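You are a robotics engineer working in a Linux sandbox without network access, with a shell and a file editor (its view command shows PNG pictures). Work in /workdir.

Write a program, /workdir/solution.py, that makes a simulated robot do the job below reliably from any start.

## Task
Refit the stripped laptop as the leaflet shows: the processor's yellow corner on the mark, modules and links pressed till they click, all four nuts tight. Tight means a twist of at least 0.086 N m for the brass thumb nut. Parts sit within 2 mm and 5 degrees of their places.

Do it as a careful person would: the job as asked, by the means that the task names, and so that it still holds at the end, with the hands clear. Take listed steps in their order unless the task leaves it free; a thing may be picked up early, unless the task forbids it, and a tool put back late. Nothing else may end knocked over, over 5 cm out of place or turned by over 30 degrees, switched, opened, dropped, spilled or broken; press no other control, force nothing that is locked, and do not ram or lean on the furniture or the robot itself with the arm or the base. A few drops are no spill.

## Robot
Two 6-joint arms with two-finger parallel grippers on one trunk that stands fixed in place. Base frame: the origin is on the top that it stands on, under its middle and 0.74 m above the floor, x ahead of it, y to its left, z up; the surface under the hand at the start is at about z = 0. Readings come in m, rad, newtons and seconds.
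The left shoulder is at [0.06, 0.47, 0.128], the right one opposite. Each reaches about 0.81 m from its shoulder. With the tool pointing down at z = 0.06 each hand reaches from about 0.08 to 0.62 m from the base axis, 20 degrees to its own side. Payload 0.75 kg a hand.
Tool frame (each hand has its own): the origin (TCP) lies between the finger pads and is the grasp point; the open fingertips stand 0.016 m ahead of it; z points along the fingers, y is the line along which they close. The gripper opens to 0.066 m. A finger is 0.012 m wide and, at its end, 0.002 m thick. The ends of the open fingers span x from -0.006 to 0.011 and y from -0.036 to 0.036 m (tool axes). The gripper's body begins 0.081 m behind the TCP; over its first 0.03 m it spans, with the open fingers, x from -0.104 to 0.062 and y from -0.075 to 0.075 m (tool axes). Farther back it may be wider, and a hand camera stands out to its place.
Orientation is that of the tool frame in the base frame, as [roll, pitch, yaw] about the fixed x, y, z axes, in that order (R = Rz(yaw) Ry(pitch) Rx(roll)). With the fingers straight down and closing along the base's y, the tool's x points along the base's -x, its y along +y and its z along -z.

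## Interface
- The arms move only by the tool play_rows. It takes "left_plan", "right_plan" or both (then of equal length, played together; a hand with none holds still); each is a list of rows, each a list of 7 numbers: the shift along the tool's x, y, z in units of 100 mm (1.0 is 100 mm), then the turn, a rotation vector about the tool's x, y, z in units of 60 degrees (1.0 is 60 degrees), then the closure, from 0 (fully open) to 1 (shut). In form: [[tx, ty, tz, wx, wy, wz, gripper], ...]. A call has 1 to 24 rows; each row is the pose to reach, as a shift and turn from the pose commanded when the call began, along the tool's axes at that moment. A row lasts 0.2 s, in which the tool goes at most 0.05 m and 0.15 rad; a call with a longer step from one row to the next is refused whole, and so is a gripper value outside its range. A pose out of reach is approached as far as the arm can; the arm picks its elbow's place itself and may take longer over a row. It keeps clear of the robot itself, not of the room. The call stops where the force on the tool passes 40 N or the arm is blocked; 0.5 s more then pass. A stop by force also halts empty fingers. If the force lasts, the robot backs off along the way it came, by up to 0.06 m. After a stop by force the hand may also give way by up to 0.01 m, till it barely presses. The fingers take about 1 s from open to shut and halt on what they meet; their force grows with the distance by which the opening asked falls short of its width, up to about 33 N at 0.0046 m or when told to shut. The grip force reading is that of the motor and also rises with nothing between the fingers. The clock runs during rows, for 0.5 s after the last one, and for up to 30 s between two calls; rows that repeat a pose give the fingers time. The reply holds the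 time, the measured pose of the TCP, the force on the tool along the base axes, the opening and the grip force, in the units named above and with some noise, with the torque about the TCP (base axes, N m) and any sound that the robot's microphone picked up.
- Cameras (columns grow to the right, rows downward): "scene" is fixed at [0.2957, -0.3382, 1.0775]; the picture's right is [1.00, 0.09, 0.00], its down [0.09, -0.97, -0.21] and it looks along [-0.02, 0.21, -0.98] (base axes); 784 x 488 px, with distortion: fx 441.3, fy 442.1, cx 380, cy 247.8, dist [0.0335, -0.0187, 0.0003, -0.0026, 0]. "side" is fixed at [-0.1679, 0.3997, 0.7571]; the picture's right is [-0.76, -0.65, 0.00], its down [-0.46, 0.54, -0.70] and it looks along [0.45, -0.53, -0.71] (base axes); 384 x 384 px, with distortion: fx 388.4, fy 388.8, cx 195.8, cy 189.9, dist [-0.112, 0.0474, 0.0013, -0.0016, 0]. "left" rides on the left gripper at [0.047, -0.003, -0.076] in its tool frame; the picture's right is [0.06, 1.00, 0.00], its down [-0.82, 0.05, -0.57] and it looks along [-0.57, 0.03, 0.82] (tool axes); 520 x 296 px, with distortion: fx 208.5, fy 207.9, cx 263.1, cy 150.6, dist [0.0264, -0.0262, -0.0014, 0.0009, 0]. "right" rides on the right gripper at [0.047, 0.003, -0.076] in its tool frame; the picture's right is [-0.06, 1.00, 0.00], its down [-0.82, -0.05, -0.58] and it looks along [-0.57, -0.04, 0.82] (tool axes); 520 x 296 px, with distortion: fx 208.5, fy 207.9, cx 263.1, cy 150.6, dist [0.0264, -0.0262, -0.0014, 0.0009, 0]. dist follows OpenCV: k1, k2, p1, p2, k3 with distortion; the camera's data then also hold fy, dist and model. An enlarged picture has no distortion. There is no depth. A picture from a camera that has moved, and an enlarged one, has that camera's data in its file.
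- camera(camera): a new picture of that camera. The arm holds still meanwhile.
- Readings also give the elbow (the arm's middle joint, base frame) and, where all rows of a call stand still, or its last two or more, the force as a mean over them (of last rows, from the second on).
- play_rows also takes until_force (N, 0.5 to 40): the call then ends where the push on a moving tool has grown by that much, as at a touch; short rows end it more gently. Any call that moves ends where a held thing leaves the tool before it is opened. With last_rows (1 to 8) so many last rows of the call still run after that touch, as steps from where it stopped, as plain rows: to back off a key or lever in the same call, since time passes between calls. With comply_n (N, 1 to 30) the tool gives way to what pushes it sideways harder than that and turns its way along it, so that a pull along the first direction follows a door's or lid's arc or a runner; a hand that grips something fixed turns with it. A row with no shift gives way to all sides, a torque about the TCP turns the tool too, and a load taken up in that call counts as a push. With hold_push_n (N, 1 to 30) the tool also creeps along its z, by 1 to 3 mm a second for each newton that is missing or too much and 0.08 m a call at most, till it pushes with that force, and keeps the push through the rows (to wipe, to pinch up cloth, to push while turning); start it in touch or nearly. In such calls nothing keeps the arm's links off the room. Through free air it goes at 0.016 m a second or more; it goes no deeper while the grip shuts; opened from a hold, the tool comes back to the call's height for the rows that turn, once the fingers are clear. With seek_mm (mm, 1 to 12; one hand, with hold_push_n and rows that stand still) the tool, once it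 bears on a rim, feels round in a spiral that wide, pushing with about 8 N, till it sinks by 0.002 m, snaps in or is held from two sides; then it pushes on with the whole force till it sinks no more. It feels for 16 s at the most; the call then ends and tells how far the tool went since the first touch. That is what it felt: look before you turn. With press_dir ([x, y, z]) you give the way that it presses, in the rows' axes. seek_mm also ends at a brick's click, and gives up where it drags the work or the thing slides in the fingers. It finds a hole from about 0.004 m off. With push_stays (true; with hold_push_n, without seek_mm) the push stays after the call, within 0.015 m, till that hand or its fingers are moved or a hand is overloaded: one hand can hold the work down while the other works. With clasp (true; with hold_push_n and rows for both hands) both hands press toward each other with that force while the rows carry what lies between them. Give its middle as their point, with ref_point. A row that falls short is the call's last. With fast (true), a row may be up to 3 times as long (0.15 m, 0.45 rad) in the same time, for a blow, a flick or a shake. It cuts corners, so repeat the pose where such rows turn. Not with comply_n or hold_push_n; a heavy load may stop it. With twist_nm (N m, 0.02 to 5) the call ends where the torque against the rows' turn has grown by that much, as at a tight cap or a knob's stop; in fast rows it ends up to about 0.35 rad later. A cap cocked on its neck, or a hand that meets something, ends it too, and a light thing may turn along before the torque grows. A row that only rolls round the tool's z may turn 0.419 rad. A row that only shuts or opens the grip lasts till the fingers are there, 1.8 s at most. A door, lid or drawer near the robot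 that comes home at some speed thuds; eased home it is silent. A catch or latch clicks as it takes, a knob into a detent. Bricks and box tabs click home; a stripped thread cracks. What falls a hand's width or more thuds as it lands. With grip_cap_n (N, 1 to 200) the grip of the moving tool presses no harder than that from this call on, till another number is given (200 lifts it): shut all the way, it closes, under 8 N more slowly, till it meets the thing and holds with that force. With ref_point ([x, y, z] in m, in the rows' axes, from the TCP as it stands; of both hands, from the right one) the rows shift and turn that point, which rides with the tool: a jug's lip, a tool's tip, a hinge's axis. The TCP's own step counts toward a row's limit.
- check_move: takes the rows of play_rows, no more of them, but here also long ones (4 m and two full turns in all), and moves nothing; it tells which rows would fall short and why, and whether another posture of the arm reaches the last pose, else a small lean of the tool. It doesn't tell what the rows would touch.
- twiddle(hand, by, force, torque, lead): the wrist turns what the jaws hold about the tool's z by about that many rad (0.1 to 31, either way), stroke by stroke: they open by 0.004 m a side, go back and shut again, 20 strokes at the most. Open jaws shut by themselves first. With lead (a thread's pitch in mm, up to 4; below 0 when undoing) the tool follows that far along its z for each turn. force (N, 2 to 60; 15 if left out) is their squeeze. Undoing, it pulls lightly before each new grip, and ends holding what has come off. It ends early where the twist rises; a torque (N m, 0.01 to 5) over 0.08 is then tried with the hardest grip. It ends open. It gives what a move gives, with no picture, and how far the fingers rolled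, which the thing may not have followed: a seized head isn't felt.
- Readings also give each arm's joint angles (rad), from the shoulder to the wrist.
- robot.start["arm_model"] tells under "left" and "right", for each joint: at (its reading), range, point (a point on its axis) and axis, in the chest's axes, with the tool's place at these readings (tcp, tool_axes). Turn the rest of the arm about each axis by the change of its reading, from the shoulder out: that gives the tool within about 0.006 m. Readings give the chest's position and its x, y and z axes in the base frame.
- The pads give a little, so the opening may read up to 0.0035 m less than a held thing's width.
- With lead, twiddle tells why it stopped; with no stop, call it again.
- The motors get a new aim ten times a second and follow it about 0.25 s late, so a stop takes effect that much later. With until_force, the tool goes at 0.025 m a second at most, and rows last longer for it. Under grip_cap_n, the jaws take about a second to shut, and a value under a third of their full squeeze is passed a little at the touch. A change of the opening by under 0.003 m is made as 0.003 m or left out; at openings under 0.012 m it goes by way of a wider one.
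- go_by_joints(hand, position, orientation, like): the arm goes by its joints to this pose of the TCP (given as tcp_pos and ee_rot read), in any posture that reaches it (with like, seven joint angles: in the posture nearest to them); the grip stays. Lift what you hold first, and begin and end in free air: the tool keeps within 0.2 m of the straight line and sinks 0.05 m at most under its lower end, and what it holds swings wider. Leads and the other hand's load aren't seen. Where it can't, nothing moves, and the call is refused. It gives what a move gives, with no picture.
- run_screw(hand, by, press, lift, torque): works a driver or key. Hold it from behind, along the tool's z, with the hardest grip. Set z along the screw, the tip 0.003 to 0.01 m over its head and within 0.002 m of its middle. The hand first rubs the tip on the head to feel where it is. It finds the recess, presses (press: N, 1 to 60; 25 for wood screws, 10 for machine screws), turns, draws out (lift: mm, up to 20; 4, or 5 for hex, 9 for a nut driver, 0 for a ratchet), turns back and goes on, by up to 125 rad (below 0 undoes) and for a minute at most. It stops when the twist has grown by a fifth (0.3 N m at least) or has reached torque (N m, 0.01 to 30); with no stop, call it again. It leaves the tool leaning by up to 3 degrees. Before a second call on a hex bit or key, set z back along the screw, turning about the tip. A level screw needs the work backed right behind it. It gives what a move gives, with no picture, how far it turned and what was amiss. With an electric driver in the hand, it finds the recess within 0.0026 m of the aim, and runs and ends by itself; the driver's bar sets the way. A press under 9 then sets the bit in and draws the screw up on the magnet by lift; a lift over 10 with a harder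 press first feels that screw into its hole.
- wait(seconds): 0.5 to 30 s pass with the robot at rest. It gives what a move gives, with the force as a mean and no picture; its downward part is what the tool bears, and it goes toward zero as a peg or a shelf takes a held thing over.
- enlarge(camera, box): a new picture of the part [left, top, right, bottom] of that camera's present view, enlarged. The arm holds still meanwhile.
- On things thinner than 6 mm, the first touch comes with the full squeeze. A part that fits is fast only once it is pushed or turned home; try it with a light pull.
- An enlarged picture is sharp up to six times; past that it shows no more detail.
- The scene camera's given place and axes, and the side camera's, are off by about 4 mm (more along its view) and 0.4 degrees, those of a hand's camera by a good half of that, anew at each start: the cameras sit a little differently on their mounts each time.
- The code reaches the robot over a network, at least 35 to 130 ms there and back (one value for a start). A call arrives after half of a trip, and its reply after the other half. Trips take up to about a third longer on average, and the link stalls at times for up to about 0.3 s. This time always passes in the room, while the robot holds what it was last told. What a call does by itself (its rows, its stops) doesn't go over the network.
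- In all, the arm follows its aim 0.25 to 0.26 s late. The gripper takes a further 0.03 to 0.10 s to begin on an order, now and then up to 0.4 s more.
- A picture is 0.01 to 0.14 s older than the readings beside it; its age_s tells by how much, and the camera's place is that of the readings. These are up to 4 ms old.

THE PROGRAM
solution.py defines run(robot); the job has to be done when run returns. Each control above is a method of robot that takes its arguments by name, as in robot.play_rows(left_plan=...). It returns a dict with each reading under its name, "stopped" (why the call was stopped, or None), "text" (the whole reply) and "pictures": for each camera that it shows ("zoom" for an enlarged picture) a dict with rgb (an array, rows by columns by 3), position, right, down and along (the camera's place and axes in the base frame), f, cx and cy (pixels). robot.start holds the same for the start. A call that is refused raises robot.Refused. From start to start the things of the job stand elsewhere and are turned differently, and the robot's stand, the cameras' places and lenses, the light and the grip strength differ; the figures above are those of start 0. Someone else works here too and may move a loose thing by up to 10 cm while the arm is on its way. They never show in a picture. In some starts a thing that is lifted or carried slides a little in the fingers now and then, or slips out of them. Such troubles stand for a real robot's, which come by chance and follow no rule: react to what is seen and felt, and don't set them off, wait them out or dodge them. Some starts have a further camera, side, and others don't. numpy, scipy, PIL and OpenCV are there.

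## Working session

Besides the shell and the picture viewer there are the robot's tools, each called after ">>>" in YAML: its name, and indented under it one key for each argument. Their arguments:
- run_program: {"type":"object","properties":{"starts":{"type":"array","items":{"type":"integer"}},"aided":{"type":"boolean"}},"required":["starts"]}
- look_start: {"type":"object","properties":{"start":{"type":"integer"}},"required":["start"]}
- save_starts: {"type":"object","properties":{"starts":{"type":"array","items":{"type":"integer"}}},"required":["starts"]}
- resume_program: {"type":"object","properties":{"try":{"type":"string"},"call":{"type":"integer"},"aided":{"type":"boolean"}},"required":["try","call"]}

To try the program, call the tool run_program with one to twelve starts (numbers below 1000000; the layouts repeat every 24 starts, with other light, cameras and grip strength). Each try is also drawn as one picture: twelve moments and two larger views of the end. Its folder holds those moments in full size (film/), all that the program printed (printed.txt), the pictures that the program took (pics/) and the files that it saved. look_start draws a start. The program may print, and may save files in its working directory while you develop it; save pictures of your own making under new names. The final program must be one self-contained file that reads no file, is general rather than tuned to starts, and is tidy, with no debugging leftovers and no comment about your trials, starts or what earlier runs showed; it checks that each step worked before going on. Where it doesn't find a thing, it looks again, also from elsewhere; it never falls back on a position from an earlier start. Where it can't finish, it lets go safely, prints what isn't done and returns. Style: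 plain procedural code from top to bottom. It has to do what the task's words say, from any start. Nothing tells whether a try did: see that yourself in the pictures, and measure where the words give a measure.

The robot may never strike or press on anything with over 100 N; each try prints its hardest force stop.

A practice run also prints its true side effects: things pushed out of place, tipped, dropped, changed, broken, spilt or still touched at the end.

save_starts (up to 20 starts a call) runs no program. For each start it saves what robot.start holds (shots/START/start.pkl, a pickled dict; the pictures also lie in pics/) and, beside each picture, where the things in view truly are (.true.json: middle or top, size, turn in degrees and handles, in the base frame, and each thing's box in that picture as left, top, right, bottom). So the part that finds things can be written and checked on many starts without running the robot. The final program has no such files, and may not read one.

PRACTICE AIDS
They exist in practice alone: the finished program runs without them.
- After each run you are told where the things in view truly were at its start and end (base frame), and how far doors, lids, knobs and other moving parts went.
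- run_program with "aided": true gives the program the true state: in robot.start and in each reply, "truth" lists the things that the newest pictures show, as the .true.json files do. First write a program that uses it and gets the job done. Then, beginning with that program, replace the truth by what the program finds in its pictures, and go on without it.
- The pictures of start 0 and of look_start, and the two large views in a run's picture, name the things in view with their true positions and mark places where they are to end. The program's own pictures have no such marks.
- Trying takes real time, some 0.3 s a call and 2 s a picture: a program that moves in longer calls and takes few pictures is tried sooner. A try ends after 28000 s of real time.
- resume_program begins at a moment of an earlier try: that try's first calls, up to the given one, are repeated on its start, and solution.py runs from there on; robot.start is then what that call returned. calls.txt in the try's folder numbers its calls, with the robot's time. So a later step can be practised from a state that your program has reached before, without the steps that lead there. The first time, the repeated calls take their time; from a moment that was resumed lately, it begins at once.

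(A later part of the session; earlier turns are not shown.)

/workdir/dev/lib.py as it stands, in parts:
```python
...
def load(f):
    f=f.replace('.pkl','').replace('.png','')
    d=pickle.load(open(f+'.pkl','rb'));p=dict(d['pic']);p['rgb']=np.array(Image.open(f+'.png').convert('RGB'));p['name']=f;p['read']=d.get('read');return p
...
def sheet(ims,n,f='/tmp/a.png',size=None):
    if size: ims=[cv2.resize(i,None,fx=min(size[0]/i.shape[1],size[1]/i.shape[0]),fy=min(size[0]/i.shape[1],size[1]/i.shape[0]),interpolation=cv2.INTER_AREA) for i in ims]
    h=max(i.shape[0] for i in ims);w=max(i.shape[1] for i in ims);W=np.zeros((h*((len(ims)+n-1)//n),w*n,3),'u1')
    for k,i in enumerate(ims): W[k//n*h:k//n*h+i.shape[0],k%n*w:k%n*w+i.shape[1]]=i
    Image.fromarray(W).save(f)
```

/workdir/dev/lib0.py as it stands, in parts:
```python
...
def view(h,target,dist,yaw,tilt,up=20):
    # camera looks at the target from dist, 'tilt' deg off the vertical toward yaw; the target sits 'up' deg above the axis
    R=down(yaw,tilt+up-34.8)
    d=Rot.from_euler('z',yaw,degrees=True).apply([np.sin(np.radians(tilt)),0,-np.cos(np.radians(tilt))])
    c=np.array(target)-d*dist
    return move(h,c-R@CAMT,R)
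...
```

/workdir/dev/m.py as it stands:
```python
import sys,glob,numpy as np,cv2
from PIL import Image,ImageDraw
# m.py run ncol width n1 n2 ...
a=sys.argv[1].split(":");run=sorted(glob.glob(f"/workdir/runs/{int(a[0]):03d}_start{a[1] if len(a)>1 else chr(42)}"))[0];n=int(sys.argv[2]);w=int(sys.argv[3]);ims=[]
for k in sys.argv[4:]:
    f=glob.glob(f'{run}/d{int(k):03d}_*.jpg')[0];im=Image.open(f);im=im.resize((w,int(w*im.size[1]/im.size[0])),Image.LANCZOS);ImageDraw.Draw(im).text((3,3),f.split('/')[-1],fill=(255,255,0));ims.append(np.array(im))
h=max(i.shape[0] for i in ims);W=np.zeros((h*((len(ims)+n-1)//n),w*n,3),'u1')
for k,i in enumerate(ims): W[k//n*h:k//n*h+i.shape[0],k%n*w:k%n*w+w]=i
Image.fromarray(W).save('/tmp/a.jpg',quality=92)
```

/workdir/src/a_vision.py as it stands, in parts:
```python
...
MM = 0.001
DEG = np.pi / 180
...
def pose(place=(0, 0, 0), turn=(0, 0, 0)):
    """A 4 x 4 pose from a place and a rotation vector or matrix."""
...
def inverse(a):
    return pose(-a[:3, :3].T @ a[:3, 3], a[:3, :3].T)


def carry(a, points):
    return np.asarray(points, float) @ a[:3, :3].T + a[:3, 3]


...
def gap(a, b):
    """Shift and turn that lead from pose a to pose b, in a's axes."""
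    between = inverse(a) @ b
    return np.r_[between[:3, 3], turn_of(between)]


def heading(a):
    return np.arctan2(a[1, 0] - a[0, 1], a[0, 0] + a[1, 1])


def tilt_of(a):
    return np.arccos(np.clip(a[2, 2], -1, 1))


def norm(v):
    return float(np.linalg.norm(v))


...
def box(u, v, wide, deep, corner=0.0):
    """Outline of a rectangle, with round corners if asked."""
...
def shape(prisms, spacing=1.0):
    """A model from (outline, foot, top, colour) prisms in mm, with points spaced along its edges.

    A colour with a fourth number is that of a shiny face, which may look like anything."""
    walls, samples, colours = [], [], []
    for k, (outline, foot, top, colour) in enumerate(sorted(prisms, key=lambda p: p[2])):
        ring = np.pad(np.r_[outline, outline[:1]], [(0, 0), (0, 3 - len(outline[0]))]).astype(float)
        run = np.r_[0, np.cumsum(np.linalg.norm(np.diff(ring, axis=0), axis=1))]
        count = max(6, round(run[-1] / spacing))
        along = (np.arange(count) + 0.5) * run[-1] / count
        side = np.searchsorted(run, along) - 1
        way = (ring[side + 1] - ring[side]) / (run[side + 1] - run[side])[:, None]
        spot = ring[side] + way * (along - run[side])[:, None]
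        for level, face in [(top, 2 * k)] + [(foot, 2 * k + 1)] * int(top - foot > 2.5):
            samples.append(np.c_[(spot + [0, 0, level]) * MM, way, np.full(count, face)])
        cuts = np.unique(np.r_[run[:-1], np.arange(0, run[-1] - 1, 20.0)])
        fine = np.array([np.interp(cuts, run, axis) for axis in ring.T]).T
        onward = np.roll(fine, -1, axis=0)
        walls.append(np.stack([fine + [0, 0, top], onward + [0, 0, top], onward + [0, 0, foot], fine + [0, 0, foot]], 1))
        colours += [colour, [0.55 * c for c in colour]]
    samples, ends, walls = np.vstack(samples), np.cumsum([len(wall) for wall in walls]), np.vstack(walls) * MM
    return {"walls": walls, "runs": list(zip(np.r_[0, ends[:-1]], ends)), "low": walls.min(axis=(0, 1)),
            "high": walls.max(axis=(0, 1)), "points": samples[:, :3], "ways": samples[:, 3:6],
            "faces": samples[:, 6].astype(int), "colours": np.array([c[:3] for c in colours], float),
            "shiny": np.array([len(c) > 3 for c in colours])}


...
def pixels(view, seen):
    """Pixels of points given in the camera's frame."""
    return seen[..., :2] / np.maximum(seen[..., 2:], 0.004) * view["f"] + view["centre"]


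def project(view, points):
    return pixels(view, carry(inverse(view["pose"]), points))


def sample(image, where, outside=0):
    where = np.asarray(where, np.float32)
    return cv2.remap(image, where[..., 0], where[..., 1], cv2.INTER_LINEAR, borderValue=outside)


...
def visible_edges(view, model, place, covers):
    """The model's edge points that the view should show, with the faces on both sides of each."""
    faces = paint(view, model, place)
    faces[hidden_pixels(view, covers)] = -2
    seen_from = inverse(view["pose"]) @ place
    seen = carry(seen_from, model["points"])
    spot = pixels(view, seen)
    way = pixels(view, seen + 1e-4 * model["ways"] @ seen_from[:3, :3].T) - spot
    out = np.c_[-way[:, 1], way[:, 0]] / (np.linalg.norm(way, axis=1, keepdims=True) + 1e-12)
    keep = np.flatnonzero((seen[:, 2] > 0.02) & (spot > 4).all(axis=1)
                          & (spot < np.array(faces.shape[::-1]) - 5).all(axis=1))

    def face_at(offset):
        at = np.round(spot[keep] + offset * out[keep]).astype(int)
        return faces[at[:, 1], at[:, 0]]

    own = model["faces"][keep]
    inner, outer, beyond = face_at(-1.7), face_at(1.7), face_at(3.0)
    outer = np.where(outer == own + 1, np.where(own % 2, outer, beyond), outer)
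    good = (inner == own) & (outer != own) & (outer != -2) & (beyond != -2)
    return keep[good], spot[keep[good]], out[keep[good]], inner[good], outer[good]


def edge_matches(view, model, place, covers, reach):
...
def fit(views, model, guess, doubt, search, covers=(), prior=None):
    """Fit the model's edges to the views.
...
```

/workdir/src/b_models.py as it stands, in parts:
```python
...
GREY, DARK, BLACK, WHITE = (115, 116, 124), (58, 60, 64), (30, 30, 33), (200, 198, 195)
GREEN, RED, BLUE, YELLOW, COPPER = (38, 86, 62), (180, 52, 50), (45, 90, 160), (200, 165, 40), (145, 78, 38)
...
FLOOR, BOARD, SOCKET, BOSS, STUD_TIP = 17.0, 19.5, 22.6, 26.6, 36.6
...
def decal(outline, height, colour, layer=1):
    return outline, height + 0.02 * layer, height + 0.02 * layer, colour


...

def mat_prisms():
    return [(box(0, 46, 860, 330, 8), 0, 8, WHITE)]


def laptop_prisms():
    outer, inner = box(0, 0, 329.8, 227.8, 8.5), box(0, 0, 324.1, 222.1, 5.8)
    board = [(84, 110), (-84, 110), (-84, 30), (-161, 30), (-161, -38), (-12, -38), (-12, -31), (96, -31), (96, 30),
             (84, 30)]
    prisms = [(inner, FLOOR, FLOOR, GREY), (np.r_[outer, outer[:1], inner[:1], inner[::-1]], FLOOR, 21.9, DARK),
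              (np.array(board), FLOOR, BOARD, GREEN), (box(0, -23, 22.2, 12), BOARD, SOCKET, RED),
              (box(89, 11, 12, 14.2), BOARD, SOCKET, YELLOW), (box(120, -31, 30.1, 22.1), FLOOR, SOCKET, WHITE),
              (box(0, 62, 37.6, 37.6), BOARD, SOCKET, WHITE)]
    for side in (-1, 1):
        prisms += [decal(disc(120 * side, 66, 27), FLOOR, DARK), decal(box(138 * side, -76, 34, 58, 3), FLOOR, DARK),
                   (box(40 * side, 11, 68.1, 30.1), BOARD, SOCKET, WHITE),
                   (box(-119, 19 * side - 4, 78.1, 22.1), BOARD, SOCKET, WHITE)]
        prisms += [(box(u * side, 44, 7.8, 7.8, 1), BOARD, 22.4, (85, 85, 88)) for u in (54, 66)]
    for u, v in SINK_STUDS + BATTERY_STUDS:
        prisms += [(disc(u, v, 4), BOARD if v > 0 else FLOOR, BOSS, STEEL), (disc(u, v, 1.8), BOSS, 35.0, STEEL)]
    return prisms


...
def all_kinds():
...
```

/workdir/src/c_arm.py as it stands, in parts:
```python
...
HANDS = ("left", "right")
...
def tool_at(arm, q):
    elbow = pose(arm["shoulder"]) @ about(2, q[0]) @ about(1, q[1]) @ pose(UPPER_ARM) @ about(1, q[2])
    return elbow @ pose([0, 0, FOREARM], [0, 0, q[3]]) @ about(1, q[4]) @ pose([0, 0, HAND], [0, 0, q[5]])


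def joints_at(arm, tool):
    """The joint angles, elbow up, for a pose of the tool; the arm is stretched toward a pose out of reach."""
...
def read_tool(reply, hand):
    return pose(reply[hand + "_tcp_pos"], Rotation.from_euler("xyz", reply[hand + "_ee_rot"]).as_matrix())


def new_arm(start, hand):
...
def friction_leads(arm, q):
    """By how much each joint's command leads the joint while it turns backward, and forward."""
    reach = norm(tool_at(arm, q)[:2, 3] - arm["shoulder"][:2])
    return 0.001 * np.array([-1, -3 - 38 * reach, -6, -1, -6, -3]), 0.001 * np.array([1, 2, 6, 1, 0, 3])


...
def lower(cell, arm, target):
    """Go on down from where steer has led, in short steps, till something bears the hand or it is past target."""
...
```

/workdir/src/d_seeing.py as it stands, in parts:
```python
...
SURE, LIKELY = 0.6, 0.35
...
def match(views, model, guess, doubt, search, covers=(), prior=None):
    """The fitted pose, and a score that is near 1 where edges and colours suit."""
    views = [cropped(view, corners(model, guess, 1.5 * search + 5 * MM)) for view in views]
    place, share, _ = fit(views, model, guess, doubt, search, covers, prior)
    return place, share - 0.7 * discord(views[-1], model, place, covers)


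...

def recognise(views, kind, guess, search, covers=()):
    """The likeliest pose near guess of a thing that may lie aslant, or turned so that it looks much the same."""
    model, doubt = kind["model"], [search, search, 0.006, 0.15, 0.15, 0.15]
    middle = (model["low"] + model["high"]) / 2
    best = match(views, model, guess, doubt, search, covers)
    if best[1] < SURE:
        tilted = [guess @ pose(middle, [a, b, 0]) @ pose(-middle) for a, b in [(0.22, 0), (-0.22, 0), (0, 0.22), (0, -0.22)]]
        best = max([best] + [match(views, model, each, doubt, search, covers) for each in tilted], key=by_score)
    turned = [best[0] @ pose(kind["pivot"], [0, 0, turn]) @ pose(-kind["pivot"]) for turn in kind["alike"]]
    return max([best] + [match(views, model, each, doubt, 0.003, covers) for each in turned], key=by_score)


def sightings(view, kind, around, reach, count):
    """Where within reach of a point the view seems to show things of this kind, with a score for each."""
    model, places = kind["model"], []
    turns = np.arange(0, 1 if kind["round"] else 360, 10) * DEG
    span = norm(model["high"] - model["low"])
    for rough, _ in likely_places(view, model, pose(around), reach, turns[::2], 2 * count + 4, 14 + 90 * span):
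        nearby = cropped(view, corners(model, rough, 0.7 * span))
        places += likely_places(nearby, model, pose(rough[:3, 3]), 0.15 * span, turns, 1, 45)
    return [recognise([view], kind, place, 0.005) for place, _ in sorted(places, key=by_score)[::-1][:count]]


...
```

```bash
cd /workdir/runs && grep -h twiddle 021_start5/log.txt | tr '|' '\n' | grep -E "right_|rolled|strokes|stop|allow"; python - <<'EOF'
import pickle,numpy as np
np.set_printoptions(precision=3,suppress=True,linewidth=200)
for p in pickle.load(open('021_start5/plays.pkl','rb')):
    if 183<=p[0]<=189: print(p[0],p[1],p[3][-1:],p[7],(p[6][-1]-p[7])*1000,p[8])
EOF
awk '$1>=116 && $1<=141' 021_start14/fine.txt | cut -c1-220; python ../dev/m.py 21:14 3 520 34 35 36 37 38 39
```

```text
 right_tcp_pos: [0.3483, -0.0725, 0.0509] 
 right_ee_rot: [-3.069, -0.035, 0.962] 
 right_force: [-1.9, -0.2, 0.4] 
 right_moment: [0.1, -0.13, 0.01] 
 right_opening: 0.0135 
 right_finger_force: 12.9 
 right_joint angles: [0.913, 0.532, 0.0, 1.4, 0.08, 1.178, 3.06] 
 right_elbow: [0.1852, -0.3091, 0.356] 
 fingers rolled: 1.414 
 strokes: 4 
 stopped: the arm has no room for the strokes
183 227.2 ['lower'] [0.917 0.529 1.379 0.068 1.215 2.234] [ 1.79  10.104  6.857 -0.502 -5.198  0.932] [0.3 1.  1.9]
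184 228.1 ['lower'] [0.917 0.531 1.381 0.068 1.211 2.234] [ 1.961 10.767  8.182 -0.574 -7.205  1.299] [0.2 0.3 1.8]
185 228.9 ['lower'] [0.917 0.534 1.382 0.068 1.208 2.234] [ 1.881 10.566  9.938 -0.653 -8.762  1.446] [0.6 0.4 1.8]
186 229.7 ['lower'] [0.917 0.539 1.381 0.068 1.203 2.235] [ 2.39   7.379 13.663 -0.733 -9.215  0.249] [-0.1  0.7  2.2]
187 230.8 ['fit_part'] [0.917 0.539 1.381 0.068 1.203 2.235] [ 0.125 -9.443 -0.309 -0.    -3.083  0.12 ] [-0.1 -0.3 -2.5]
189 272.9 ['set_opening'] [0.913 0.533 1.399 0.08  1.179 3.06 ] [ 0.026 -0.097  0.168 -0.061 -0.222  2.037] [-1.3   0.13 -0.12]
116 steer r 1 off [ 5.4 -0.6  9.5] rot [ 0.6 -0.2 -0.3] F [ 1.   0.1 -1.1] dcmd [ 1.5  1.8  9.1  2.6 -8.1  0.3] dq [ -0.1   0.1  18.3   1.9 -15.9  -1.4] lead [  4.3 -30.2  23.5  14.1 -12.6  -3.1]
117 steer r 1 off [ 5.5 -0.3  9.6] rot [ 0.7 -0.3 -0.3] F [2.2 3.9 1.4] dcmd [ 2.2  2.5  5.   3.  -4.6  1. ] dq [-0.2 -0.1  0.4  1.1 -2.  -0.8] lead [  6.6 -27.6  28.1  16.  -15.2  -1.3]
118 steer r 1 off [ 3.3 -0.5  7.4] rot [ 0.3 -0.3 -0.1] F [0.8 1.8 1.3] dcmd [ 2.9  3.4  8.9  3.7 -7.3  1.5] dq [ 1.5 -0.3  7.8  5.  -3.5  1.6] lead [  8.  -23.9  29.2  14.7 -19.   -1.4]
119 steer r 1 off [ 1.2 -0.5  2.3] rot [ 0.3 -0.3 -0. ] F [ 0.6 -0.9  0.9] dcmd [ 2.9  4.3  9.5  2.6 -9.4  0.9] dq [  3.3  -1.2  19.7   0.9 -20.1   1. ] lead [  7.6 -18.4  19.   16.5  -8.3  -1.5]
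120 steer r 1 off [-0.3 -1.5 -1.2] rot [0.  0.3 0.1] F [-4.4 -7.5 -0.4] dcmd [ 0.6  3.9 -4.4  0.8  4.1  0.3] dq [ 1.6  5.7 -1.4 -1.3  7.2  3.8] lead [  6.6 -20.2  16.1  18.5 -11.4  -5. ]
121 steer r 1 off [-0.2 -1.2 -0.7] rot [0.  0.3 0.1] F [-1.1 -4.4  0.8] dcmd [-0.1  1.3 -3.7  1.4  0.9 -1.4] dq [ 0.1  1.  -3.5 -0.3  2.5  0.7] lead [  6.4 -19.9  15.8  20.2 -13.   -7.1]
122 steer r 1 off [-0.2 -1.2 -0.7] rot [0.  0.3 0. ] F [-2.1 -4.1 -0.1] dcmd [-0.2  0.9 -2.2  1.5 -0.2 -1.7] dq [-0.1  0.7 -1.4  0.6  1.1 -2.1] lead [  6.3 -19.7  15.   21.1 -14.3  -6.7]
123 steer r 1 off [-0.7 -0.8 -0.7] rot [0.  0.3 0. ] F [-2.3 -4.6 -0.3] dcmd [-0.1  0.5 -1.5  1.2 -0.7 -0.8] dq [ 1.1  0.5 -0.9 -0.4  0.2  1.3] lead [  5.1 -19.7  14.4  22.7 -15.1  -8.8]
124 steer r 1 off [-0.1  0.7  0.9] rot [0.1 0.1 0. ] F [-2.7 -5.4 -1. ] dcmd [-0.6  0.3 -1.1  1.4 -0.8 -1.4] dq [  0.2   3.  -10.3  -0.3   4.    1.5] lead [  4.2 -22.3  23.6  24.5 -19.9 -11.8]
125 lower r 1 off [0.2 1.3 6.6] rot [ 0.2 -0.1  0. ] F [-2.  -2.8  1.3] dcmd [ 0.   1.8  3.4  0.5 -5.1 -1.1] dq [-0.2 -0.3  2.8  1.4 -6.4 -1.6] lead [  4.4 -20.2  24.2  23.6 -18.7 -11.3]
126 lower r 1 off [0.6 2.3 6.6] rot [ 0.2 -0.3  0. ] F [ 1.1 -0.1  1. ] dcmd [ 0.   1.8  3.3  0.5 -5.1 -1.1] dq [ 0.2  2.3 -3.7  0.3 -1.8  0.1] lead [  4.3 -20.7  31.3  23.8 -21.9 -12.5]
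130 steer r 1 off [-1.   3.2 10.5] rot [-0.5 -0.2 -0.2] F [ 0.9  3.4 -0.9] dcmd [-0.3 -1.  10.3 -1.4 -9.9 -0.3] dq [-0.3 -0.2 -0.8  1.  -0.7 -0.7] lead [  3.2 -39.8  24.8  13.4 -17.6  -6.3]
131 steer r 1 off [ 0.   3.5 10.4] rot [-0.3 -0.2 -0.4] F [3.  5.1 0.7] dcmd [ -0.2  -1.4  15.3  -2.5 -14.   -0.1] dq [-0.1  1.5 -2.4 -3.6 -1.6 -1.3] lead [  3.1 -42.6  42.5  14.5 -30.   -5.2]
132 steer r 1 off [0.6 1.4 1.7] rot [ 0.1 -0.  -0.1] F [ 3.3  6.7 -1.3] dcmd [ -0.3  -2.6  21.   -1.5 -17.8   0.3] dq [ -0.1  -1.1  30.6  -4.9 -29.5   1.4] lead [  2.8 -44.1  32.9  18.  -18.4  -6.2]
133 steer r 1 off [-1.2  0.4 -2.8] rot [ 0.   0.2 -0. ] F [ 4.1  6.3 -0.8] dcmd [-0.4 -2.5 11.9  0.1 -9.  -0.4] dq [  2.5  -0.6  15.6  -0.8 -11.5   2. ] lead [ -0.  -46.   29.2  18.9 -15.8  -8.7]
134 steer r 3 off [ 1.   1.  14.5] rot [ 0.7 -1.2 -0.2] F [-0.1  0.9  3. ] dcmd [-1.4 -1.7 -0.8  1.2  1.7 -1.2] dq [ -3.1 -31.1   5.5   1.6  -0.6  -2.2] lead [  1.8 -16.6  22.9  18.5 -13.5  -7.7]
135 steer r 1 off [1.3 0.7 7.3] rot [ 0.5 -0.8 -0.2] F [0.2 1.4 2.4] dcmd [ 0.1 12.3 -3.3  0.5  2.  -0.2] dq [-0.6 11.8  0.6 -0.  -4.8 -2.5] lead [  2.4 -16.1  19.1  19.   -6.7  -5.4]
136 steer r 1 off [ 1.  -1.   0.3] rot [-0.  -0.2  0.1] F [-4.9 -6.5  0.2] dcmd [ 0.3  7.  -3.5  0.5  4.1  0.9] dq [-2.6 10.3  2.   5.3  2.  -2.8] lead [  5.3 -19.3  13.5  14.2  -4.6  -1.7]
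137 steer r 1 off [ 1.  -1.2 -0.3] rot [-0.1  0.   0.1] F [-4.9 -7.4  0.1] dcmd [ 1.5  2.4 -4.4 -1.9  3.2  2.2] dq [-0.1  4.5 -7.5 -0.9  8.3  1.2] lead [  6.8 -21.5  16.6  13.3  -9.7  -0.7]
138 steer r 1 off [ 1.1 -1.1 -0.3] rot [-0.1  0.1  0. ] F [-4.3 -5.9 -1. ] dcmd [ 1.5  0.3 -1.  -1.5 -0.5  1.6] dq [ 0.5  0.  -0.2 -1.9 -0.7  0.4] lead [  7.8 -21.2  15.7  13.7  -9.5   0.5]
139 steer r 1 off [ 1.4 -0.6  0.3] rot [-0.1  0.   0.2] F [-5.1 -8.4 -0.8] dcmd [ 1.3  0.3 -1.  -0.6 -0.2  1.5] dq [-0.4  2.4 -6.4  0.7  4.3  2.9] lead [  9.5 -23.2  21.2  12.3 -14.   -0.9]
140 lower r 1 off [ 0.4 -0.   6.4] rot [-0.1 -0.1 -0. ] F [-1.4 -1.4  0.5] dcmd [ 1.5  0.9  5.1 -0.5 -6.9 -0.9] dq [ 2.1 -1.5  2.8 -0.2 -3.6 -2.1] lead [  8.9 -20.8  23.5  12.  -17.4   0.3]
141 lower r 1 off [0.6 0.4 5.3] rot [-0.  -0.1  0.1] F [-0.6 -1.7  1.4] dcmd [ 0.   1.8  3.3  0.5 -5.1 -1.1] dq [ 0.1  2.   0.3  0.1 -3.5  1.4] lead [  8.7 -21.   26.5  12.5 -18.9  -2.2]
```

View /tmp/a.jpg

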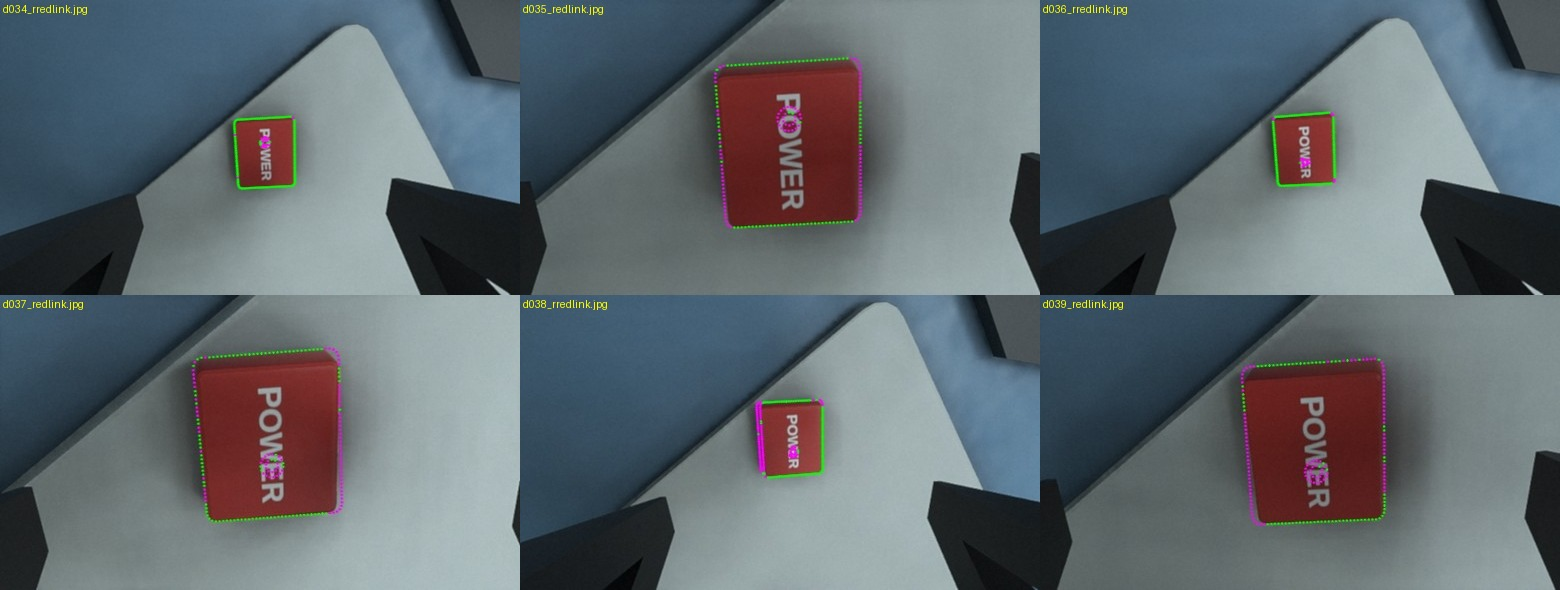

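View /workdir/runs/021_start5/film.png

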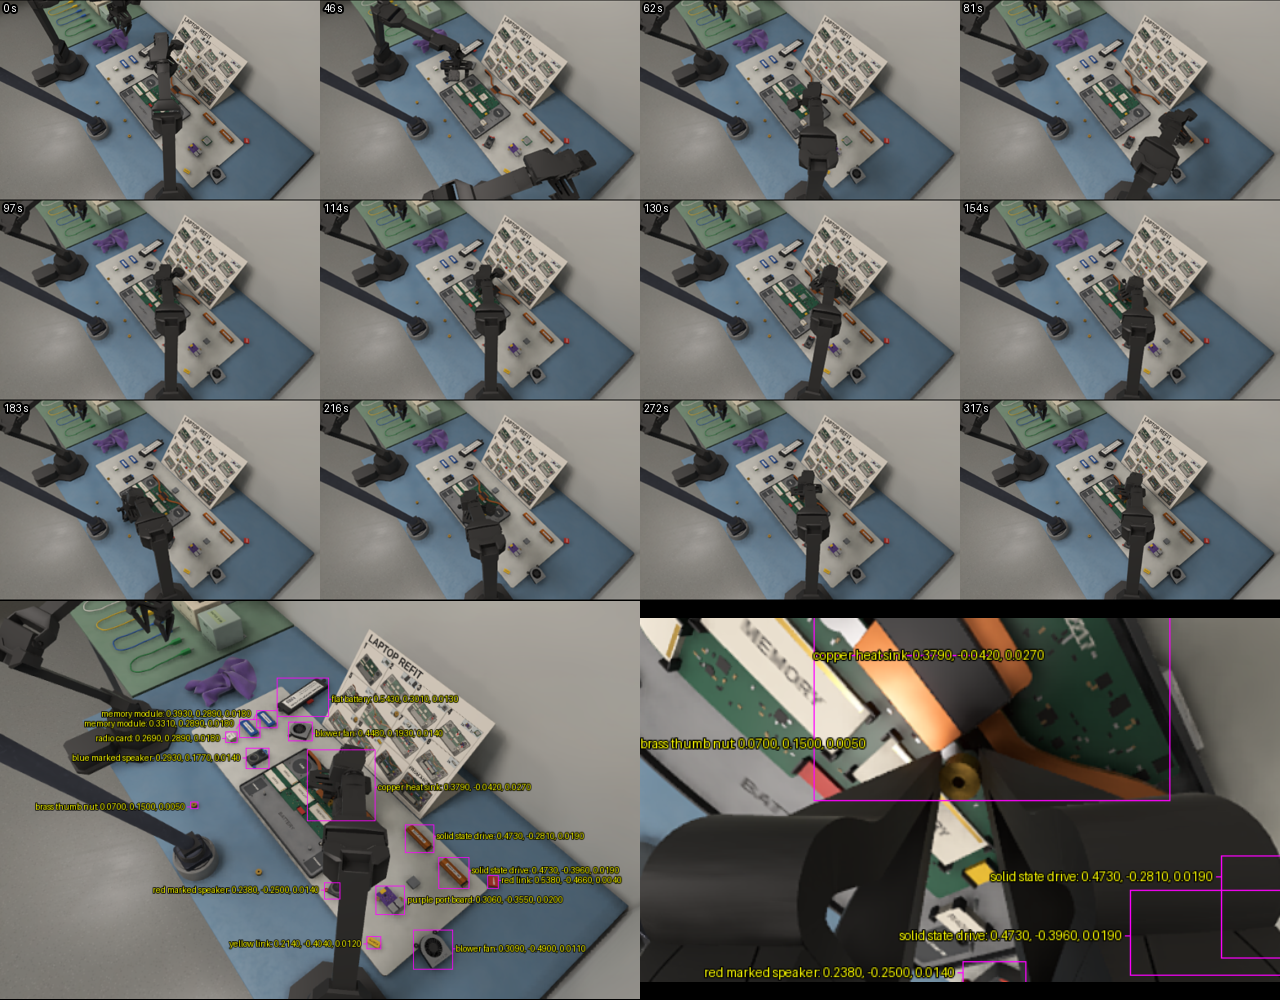

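```bash
cd /workdir/dev && cat > t22.py <<'EOF'
from lib import *
from scipy.optimize import least_squares
for run in sys.argv[1:]:
  P=pickle.load(open(f'/workdir/runs/{run}/plays.pkl','rb'))
  start=pickle.load(open(f'/workdir/shots/{int(run.split("start")[1])%24}/start.pkl','rb'))
  for h in HANDS:
    arm=new_arm(start,h);D=[]
    for p in P:
        if p[2]!=h: continue
        if p[9] or 'tighten' in p[3] : break
        if p[3] and p[3][-1] in('travel','steer','park'): D.append((p[6][-1],p[7],np.sign(p[7]-p[4])*(abs(p[7]-p[4])>0.002)))
        if p[0]>176 and 'start14' not in run: break
    def res(g):
        out=[]
        for c,q,s in D:
            lead=joints_at(arm,pose(g[:3],g[3:])@tool_at(arm,c))-q;lo,hi=friction_leads(arm,q)
            out.append((lead-(lo+hi)/2-s*(hi-lo)/2*0.7)*1000/np.array([1,3,2,1,1.5,1.5]))
        return np.ravel(out)
    r=least_squares(res,np.zeros(6),loss='soft_l1');G=pose(r.x[:3],r.x[3:]);T=read_tool(start,h)
    print(run,h,len(D),'rms before',res(np.zeros(6)).reshape(-1,6).std(0),'after',res(r.x).reshape(-1,6).std(0),res(r.x).reshape(-1,6).mean(0))
    print('   cmd0',(G@T)[:3,3]*1000,Rotation.from_matrix((G@T)[:3,:3]).as_euler('xyz')*1000,'read',T[:3,3]*1000,np.array(start[h+'_ee_rot'])*1000)
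EOF
python t22.py 021_start14 021_start3 021_start5 020_start14
```

```text
021_start14 left 26 rms before [2.9  1.99 3.85 5.04 3.93 2.96] after [2.53 1.97 3.56 2.84 3.36 2.3 ] [ 0.15  0.39 -0.98 -0.21 -0.67 -0.07]
   cmd0 [307.78 323.35 339.16] [3137.7     0.37 3141.44] read [308.5 323.4 336.5] [ 3135.   -10. -3141.]
021_start14 right 63 rms before [5.05 3.73 6.48 7.09 6.8  3.07] after [3.29 2.51 3.72 3.61 3.78 3.24] [ 0.17 -1.23 -2.18  0.26 -1.28  0.72]
   cmd0 [ 397.02 -468.71  206.46] [-3140.29     1.32  3136.4 ] read [ 395.4 -469.4  203.7] [3140.  -12. 3142.]
021_start3 left 44 rms before [3.6  3.19 2.92 7.43 3.15 3.23] after [2.49 3.05 2.68 3.2  2.88 2.31] [-0.19 -1.93 -1.68  0.23 -1.6  -0.35]
   cmd0 [310.36 280.47 285.77] [3137.17    3.78 3140.48] read [310.5 280.1 282.8] [3134.   -7. 3140.]
021_start3 right 43 rms before [2.8  2.   2.76 6.04 2.35 3.02] after [2.92 1.85 3.13 4.08 2.28 2.76] [-0.17 -0.45 -0.73 -0.31  0.6  -0.15]
   cmd0 [ 394.43 -614.16  222.57] [-3138.93    -7.9  -3132.16] read [ 393.8 -613.   215.9] [ 3133.   -25. -3133.]
021_start5 left 6 rms before [10.86  0.83  2.05 10.62  2.61  6.68] after [5.26 0.92 1.18 0.95 1.37 3.21] [ 0.11 -1.26 -0.54  0.19 -0.12  1.18]
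   cmd0 [329.83 255.22 288.13] [-3139.14     5.14  3136.02] read [331.5 255.6 284. ] [3133.  -10. 3140.]
021_start5 right 72 rms before [3.89 2.01 3.09 7.94 2.85 3.99] after [2.93 1.97 3.01 4.14 2.75 2.6 ] [ 0.12 -0.19 -0.75  0.27  0.05 -0.15]
   cmd0 [350.92 -40.49 224.92] [ 3140.76     0.44 -3138.74] read [351.1 -38.8 216.8] [-3128.   -11. -3138.]
020_start14 left 42 rms before [4.53 1.96 2.88 7.16 3.21 4.34] after [3.49 1.82 2.83 3.62 2.88 3.35] [ 0.04 -0.67 -0.78 -0.13 -0.05 -0.31]
   cmd0 [307.18 323.55 340.03] [3137.78    1.53 3139.94] read [308.5 323.4 336.5] [ 3135.   -10. -3141.]
020_start14 right 30 rms before [2.8  2.72 3.3  7.69 3.74 3.48] after [3.27 2.66 2.81 3.69 3.45 3.27] [-0.17 -0.18 -1.65 -0.23 -0.77 -0.74]
   cmd0 [ 395.55 -470.09  208.76] [-3138.05     4.99  3140.74] read [ 395.4 -469.4  203.7] [3140.  -12. 3142.]
```

```bash
cd /workdir/dev
python - <<'EOF'
import glob,json,collections
S=collections.defaultdict(collections.Counter)
for f in glob.glob('/workdir/shots/*/pics/*.true.json'):
    for t in json.load(open(f))['things']:
        S[t['name']][str(t.get('size'))]+=1
for k,v in S.items(): print(k,v.most_common(3))
print(t)
EOF
cat > t23.py <<'EOF'
from lib import *
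def ld(f):
    d=pickle.load(open(glob.glob('/workdir/runs/'+f+'*.pkl')[0],'rb'));d['view']['rgb']=d['view']['rgb'].astype('f4');return d
def ortho(view,T,z,half,g=0.05):
    u,v=np.meshgrid(np.arange(-half,half,g),-np.arange(-half,half,g));im=sample(view['rgb'],project(view,carry(T,np.stack([u,v,0*u+z],-1)*MM))).clip(0,255).astype('u1')
    for k in range(-int(half)//2*2,int(half)+1,2):
        p=int(round((k+half)/g));cv2.line(im,(p,0),(p,8+8*(k%10==0)),(255,255,0));cv2.line(im,(0,p),(8+8*(k%10==0),p),(255,255,0))
    return im
if __name__=='__main__':
    ims=[]
    for n in (35,37,39):
        d=ld(f'021_start14/d{n:03d}');T=d['T'];T=pose([*T[:2,3],0.008],[0,0,heading(T)]);ims.append(ortho(d['view'],T,8,16,0.064))
    sheet(ims,3)
EOF
python t23.py
```

```text
blower fan [('[0.064, 0.059, 0.012]', 192)]
blue marked speaker [('[0.043, 0.067, 0.012]', 96)]
red marked speaker [('[0.043, 0.067, 0.012]', 96)]
processor [('[0.038, 0.038, 0.005]', 96)]
copper heat sink [('[0.292, 0.069, 0.019]', 96)]
purple port board [('[0.058, 0.052, 0.01]', 96)]
flat battery [('[0.215, 0.063, 0.013]', 96)]
memory module [('[0.068, 0.03, 0.005]', 192)]
solid state drive [('[0.078, 0.022, 0.008]', 192)]
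radio card [('[0.03, 0.022, 0.005]', 96)]
yellow link [('[0.028, 0.014, 0.008]', 96)]
red link [('[0.022, 0.025, 0.008]', 96)]
brass thumb nut [('[0.015, 0.015, 0.009]', 96)]
{'name': 'brass thumb nut', 'centre': [0.082, 0.247, 0.005], 'size': [0.015, 0.015, 0.009], 'yaw': -156.0, 'tilt': 0, 'foot_top_z': [0.0, 0.009]}
```

View /tmp/a.png

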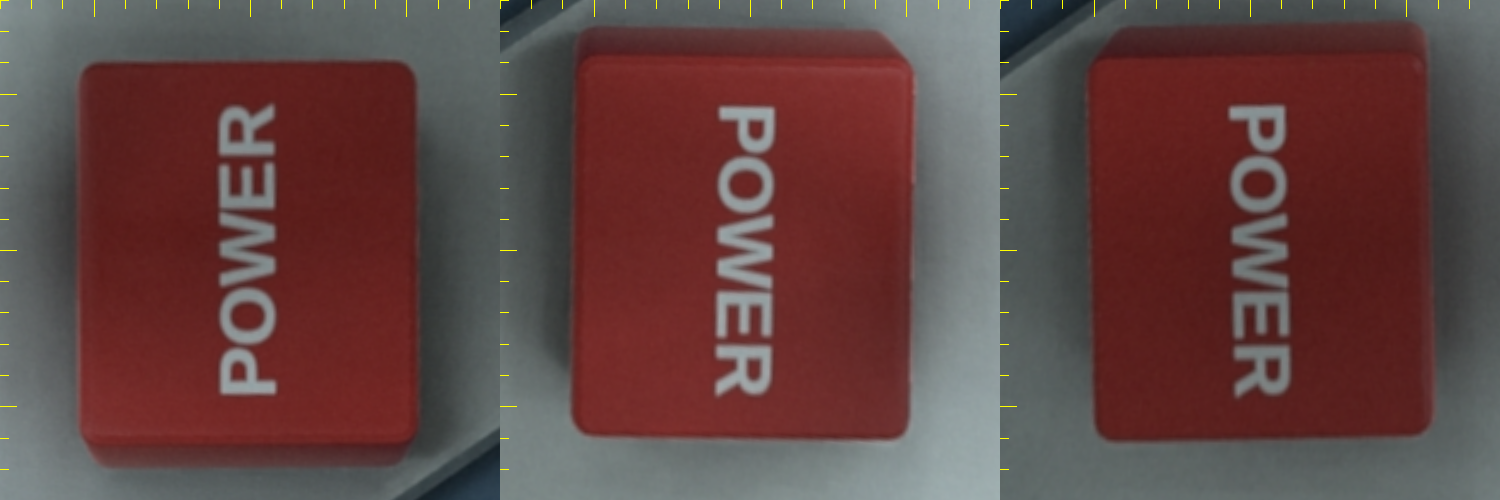

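```bash
cd /workdir && cp -r src /tmp/src_old && python - <<'EOF'
def sub(f,a,b):
    s=open(f).read();assert a in s,(f,a);open(f,'w').write(s.replace(a,b))
A='src/a_vision.py'
sub(A,'''        for level, face in [(top, 2 * k)] + [(foot, 2 * k + 1)] * int(top - foot > 2.5):
            samples.append(np.c_[(spot + [0, 0, level]) * MM, way, np.full(count, face)])''','''        for level, face in [(top, 2 * k)] + [(foot, 2 * k + 1)] * int(top > foot):
            samples.append(np.c_[(spot + [0, 0, level]) * MM, way, np.full((count, 2), [face, (top - foot) * MM])])''')
sub(A,'''"faces": samples[:, 6].astype(int), "colours": np.array([c[:3] for c in colours], float),
            "shiny"''','''"faces": samples[:, 6].astype(int), "drops": samples[:, 7:], "colours": np.array([c[:3] for c in colours], float),
            "shiny"''')
sub(A,'''    own = model["faces"][keep]
    inner, outer, beyond = face_at(-1.7), face_at(1.7), face_at(3.0)
    outer = np.where(outer == own + 1, np.where(own % 2, outer, beyond), outer)
    good = (inner == own) & (outer != own) & (outer != -2) & (beyond != -2)
''','''    own = model["faces"][keep]
    top = own - own % 2
    wall = np.einsum("mi,mi->m", pixels(view, seen - model["drops"] * seen_from[:3, 2]) - spot, out)[keep]
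    inner, outer, beyond = face_at(-1.7), face_at(1.7), face_at(3.0)
    good = np.where(own == top, (wall < 0.3) | (wall > 3), wall >= 0.3) & ((inner == own) | (inner == top))
    good &= (outer != own) & (outer != top) & (outer != -2) & (beyond != -2)
''')
B='src/b_models.py'
sub(B,'''def mat_prisms''','''def socket(outline, foot, colour):
    return [(outline, foot, SOCKET, BLACK), decal(outline, SOCKET, colour)]


def mat_prisms''')
sub(B,'''(np.array(board), FLOOR, BOARD, GREEN), (box(0, -23, 22.2, 12), BOARD, SOCKET, RED),
              (box(89, 11, 12, 14.2), BOARD, SOCKET, YELLOW), (box(120, -31, 30.1, 22.1), FLOOR, SOCKET, WHITE),
              (box(0, 62, 37.6, 37.6), BOARD, SOCKET, WHITE)]''','''(np.array(board), FLOOR, BOARD, GREEN), *socket(box(0, -23, 22, 12), BOARD, RED),
              *socket(box(89, 11, 12, 14), BOARD, YELLOW), *socket(box(120, -31, 30, 22), FLOOR, WHITE),
              *socket(box(0, 62, 37.5, 37.5), BOARD, WHITE)]''')
sub(B,'''                   (box(40 * side, 11, 68.1, 30.1), BOARD, SOCKET, WHITE),
                   (box(-119, 19 * side - 4, 78.1, 22.1), BOARD, SOCKET, WHITE)]''','''                   *socket(box(40 * side, 11, 68, 30), BOARD, WHITE), *socket(box(-119, 19 * side - 4, 78, 22), BOARD, WHITE)]''')
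D='src/d_seeing.py'
s=open(D).read();a=s.index('def recognise');b=s.index('def sightings')
s=s[:a]+'''def levelled(place):
    return pose(place[:3, 3], [0, 0, heading(place)])


def recognise(views, kind, guess, search, covers=()):
    """The likeliest pose near guess of a thing that may lie aslant, or turned so that it looks much the same."""
    def attempt(place, reach, tilt):
        found, score = match(views, kind["model"], place, [reach, reach, 0.006, tilt, tilt, 0.15], reach, covers)
        return found, score - 0.4 * tilt

    def turned(place, tilt):
        return [attempt(place @ pose(kind["pivot"], [0, 0, turn]) @ pose(-kind["pivot"]), 0.003, tilt) for turn in kind["alike"]]

    flat = attempt(levelled(guess), search, 0.005)
    best = max([flat] + turned(flat[0], 0.005), key=by_score)
    middle = (kind["model"]["low"] + kind["model"]["high"]) / 2
    tilts = [(0, 0)] + [(0.22, 0), (-0.22, 0), (0, 0.22), (0, -0.22)] * (best[1] < SURE)
    aslant = max([attempt(guess, search, 0.15)]
                 + [attempt(best[0] @ pose(middle, [a, b, 0]) @ pose(-middle), search, 0.15) for a, b in tilts], key=by_score)
    return best if best[1] > aslant[1] else max([aslant] + turned(aslant[0], 0.15), key=by_score)


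'''+s[b:]
open(D,'w').write(s)
EOF
cat > dev/t24.py <<'EOF'
# refit all stored wrist pictures of the runs with the present code
from t23 import *
import os,re
K={n.replace(' ',''):k for n,k in all_kinds().items()};bench=shape(laptop_prisms(),1.5)
for run in sys.argv[1:]:
    log=open(f'/workdir/runs/{run}/log.txt').read()
    m=re.search(r'laptop \[\s*(\S+)\s+(\S+)\s+\S+\s*\] (\S+)',log);L=pose([float(m[1])*MM,float(m[2])*MM,0],[0,0,float(m[3])*DEG])
    for f in sorted(glob.glob(f'/workdir/runs/{run}/d*.pkl')):
        tag=os.path.basename(f)[:-4];n=tag[5:];d=ld(f'{run}/{tag}')
        old=re.search(r'(\[\S+ \S+ \S+ h\S+ t\S+\] s\S+).*'+tag,log)
        if n=='learn':
            if norm(d['T'][:3,3]-L[:3,3])<0.001:
                T,s,_=fit([d['view']],bench,d['T'],[.002]*3+[.01]*3,0.002);c=d['view']['pose']@pose([0,0,.11]);print(tag,f'{s:.2f}',(T@inverse(d['T'])@c-c)[:3,3]*1000,gap(d['T'],T)[3:]/DEG)
            continue
        if n in K: T,s=match([d['view']],K[n]['model'],levelled(d['guess']),[.002]*3+[.02]*3,0.004)
        elif n[1:] in K: T,s=recognise([d['view']],K[n[1:]],d['guess'],0.012)
        else: continue
        T=inverse(L)@T;print(tag,T[:3,3]*1000,f'h{heading(T)/DEG:.1f} t{tilt_of(T)/DEG:.1f} s{s:.2f}','   was',old and old[1])
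EOF
cd dev; timeout 500 python -u t24.py 021_start14 021_start3 021_start5 | grep -v learn; timeout 500 python -u t24.py 021_start14 | grep learn
```

```text
d002_learn 0.87 [-0.07 -0.06 -0.12] [-0.09  0.01  0.02]
d003_learn 0.82 [ 0.01  0.02 -0.1 ] [-0.02 -0.03  0.01]
d005_learn 0.87 [0.05 0.01 0.01] [-0.03  0.01  0.01]
d006_learn 0.82 [-0.03 -0.04 -0.13] [-0.   -0.03  0.02]
d007_learn 0.82 [1.23 0.7  0.26] [-0.02  0.   -0.  ]
d008_learn 0.92 [ 0.07 -0.03  0.04] [-0.09  0.04 -0.03]
d010_learn 0.83 [-0.02 -0.06 -0.06] [ 0.    0.02 -0.01]
d011_learn 0.92 [ 0.18 -0.45 -0.16] [-0.21  0.27 -0.05]Traceback (most recent call last):
  File "/workdir/dev/t24.py", line 16, in <module>
    elif n[1:] in K: T,s=recognise([d['view']],K[n[1:]],d['guess'],0.012)
                         ~~~~~~~~~^^^^^^^^^^^^^^^^^^^^^^^^^^^^^^^^^^^^^^^
  File "<string>", line 803, in recognise
TypeError: can't multiply sequence by non-int of type 'numpy.bool'
Traceback (most recent call last):
  File "/workdir/dev/t24.py", line 16, in <module>
    elif n[1:] in K: T,s=recognise([d['view']],K[n[1:]],d['guess'],0.012)
                         ~~~~~~~~~^^^^^^^^^^^^^^^^^^^^^^^^^^^^^^^^^^^^^^^
  File "<string>", line 803, in recognise
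TypeError: can't multiply sequence by non-int of type 'numpy.bool'
```

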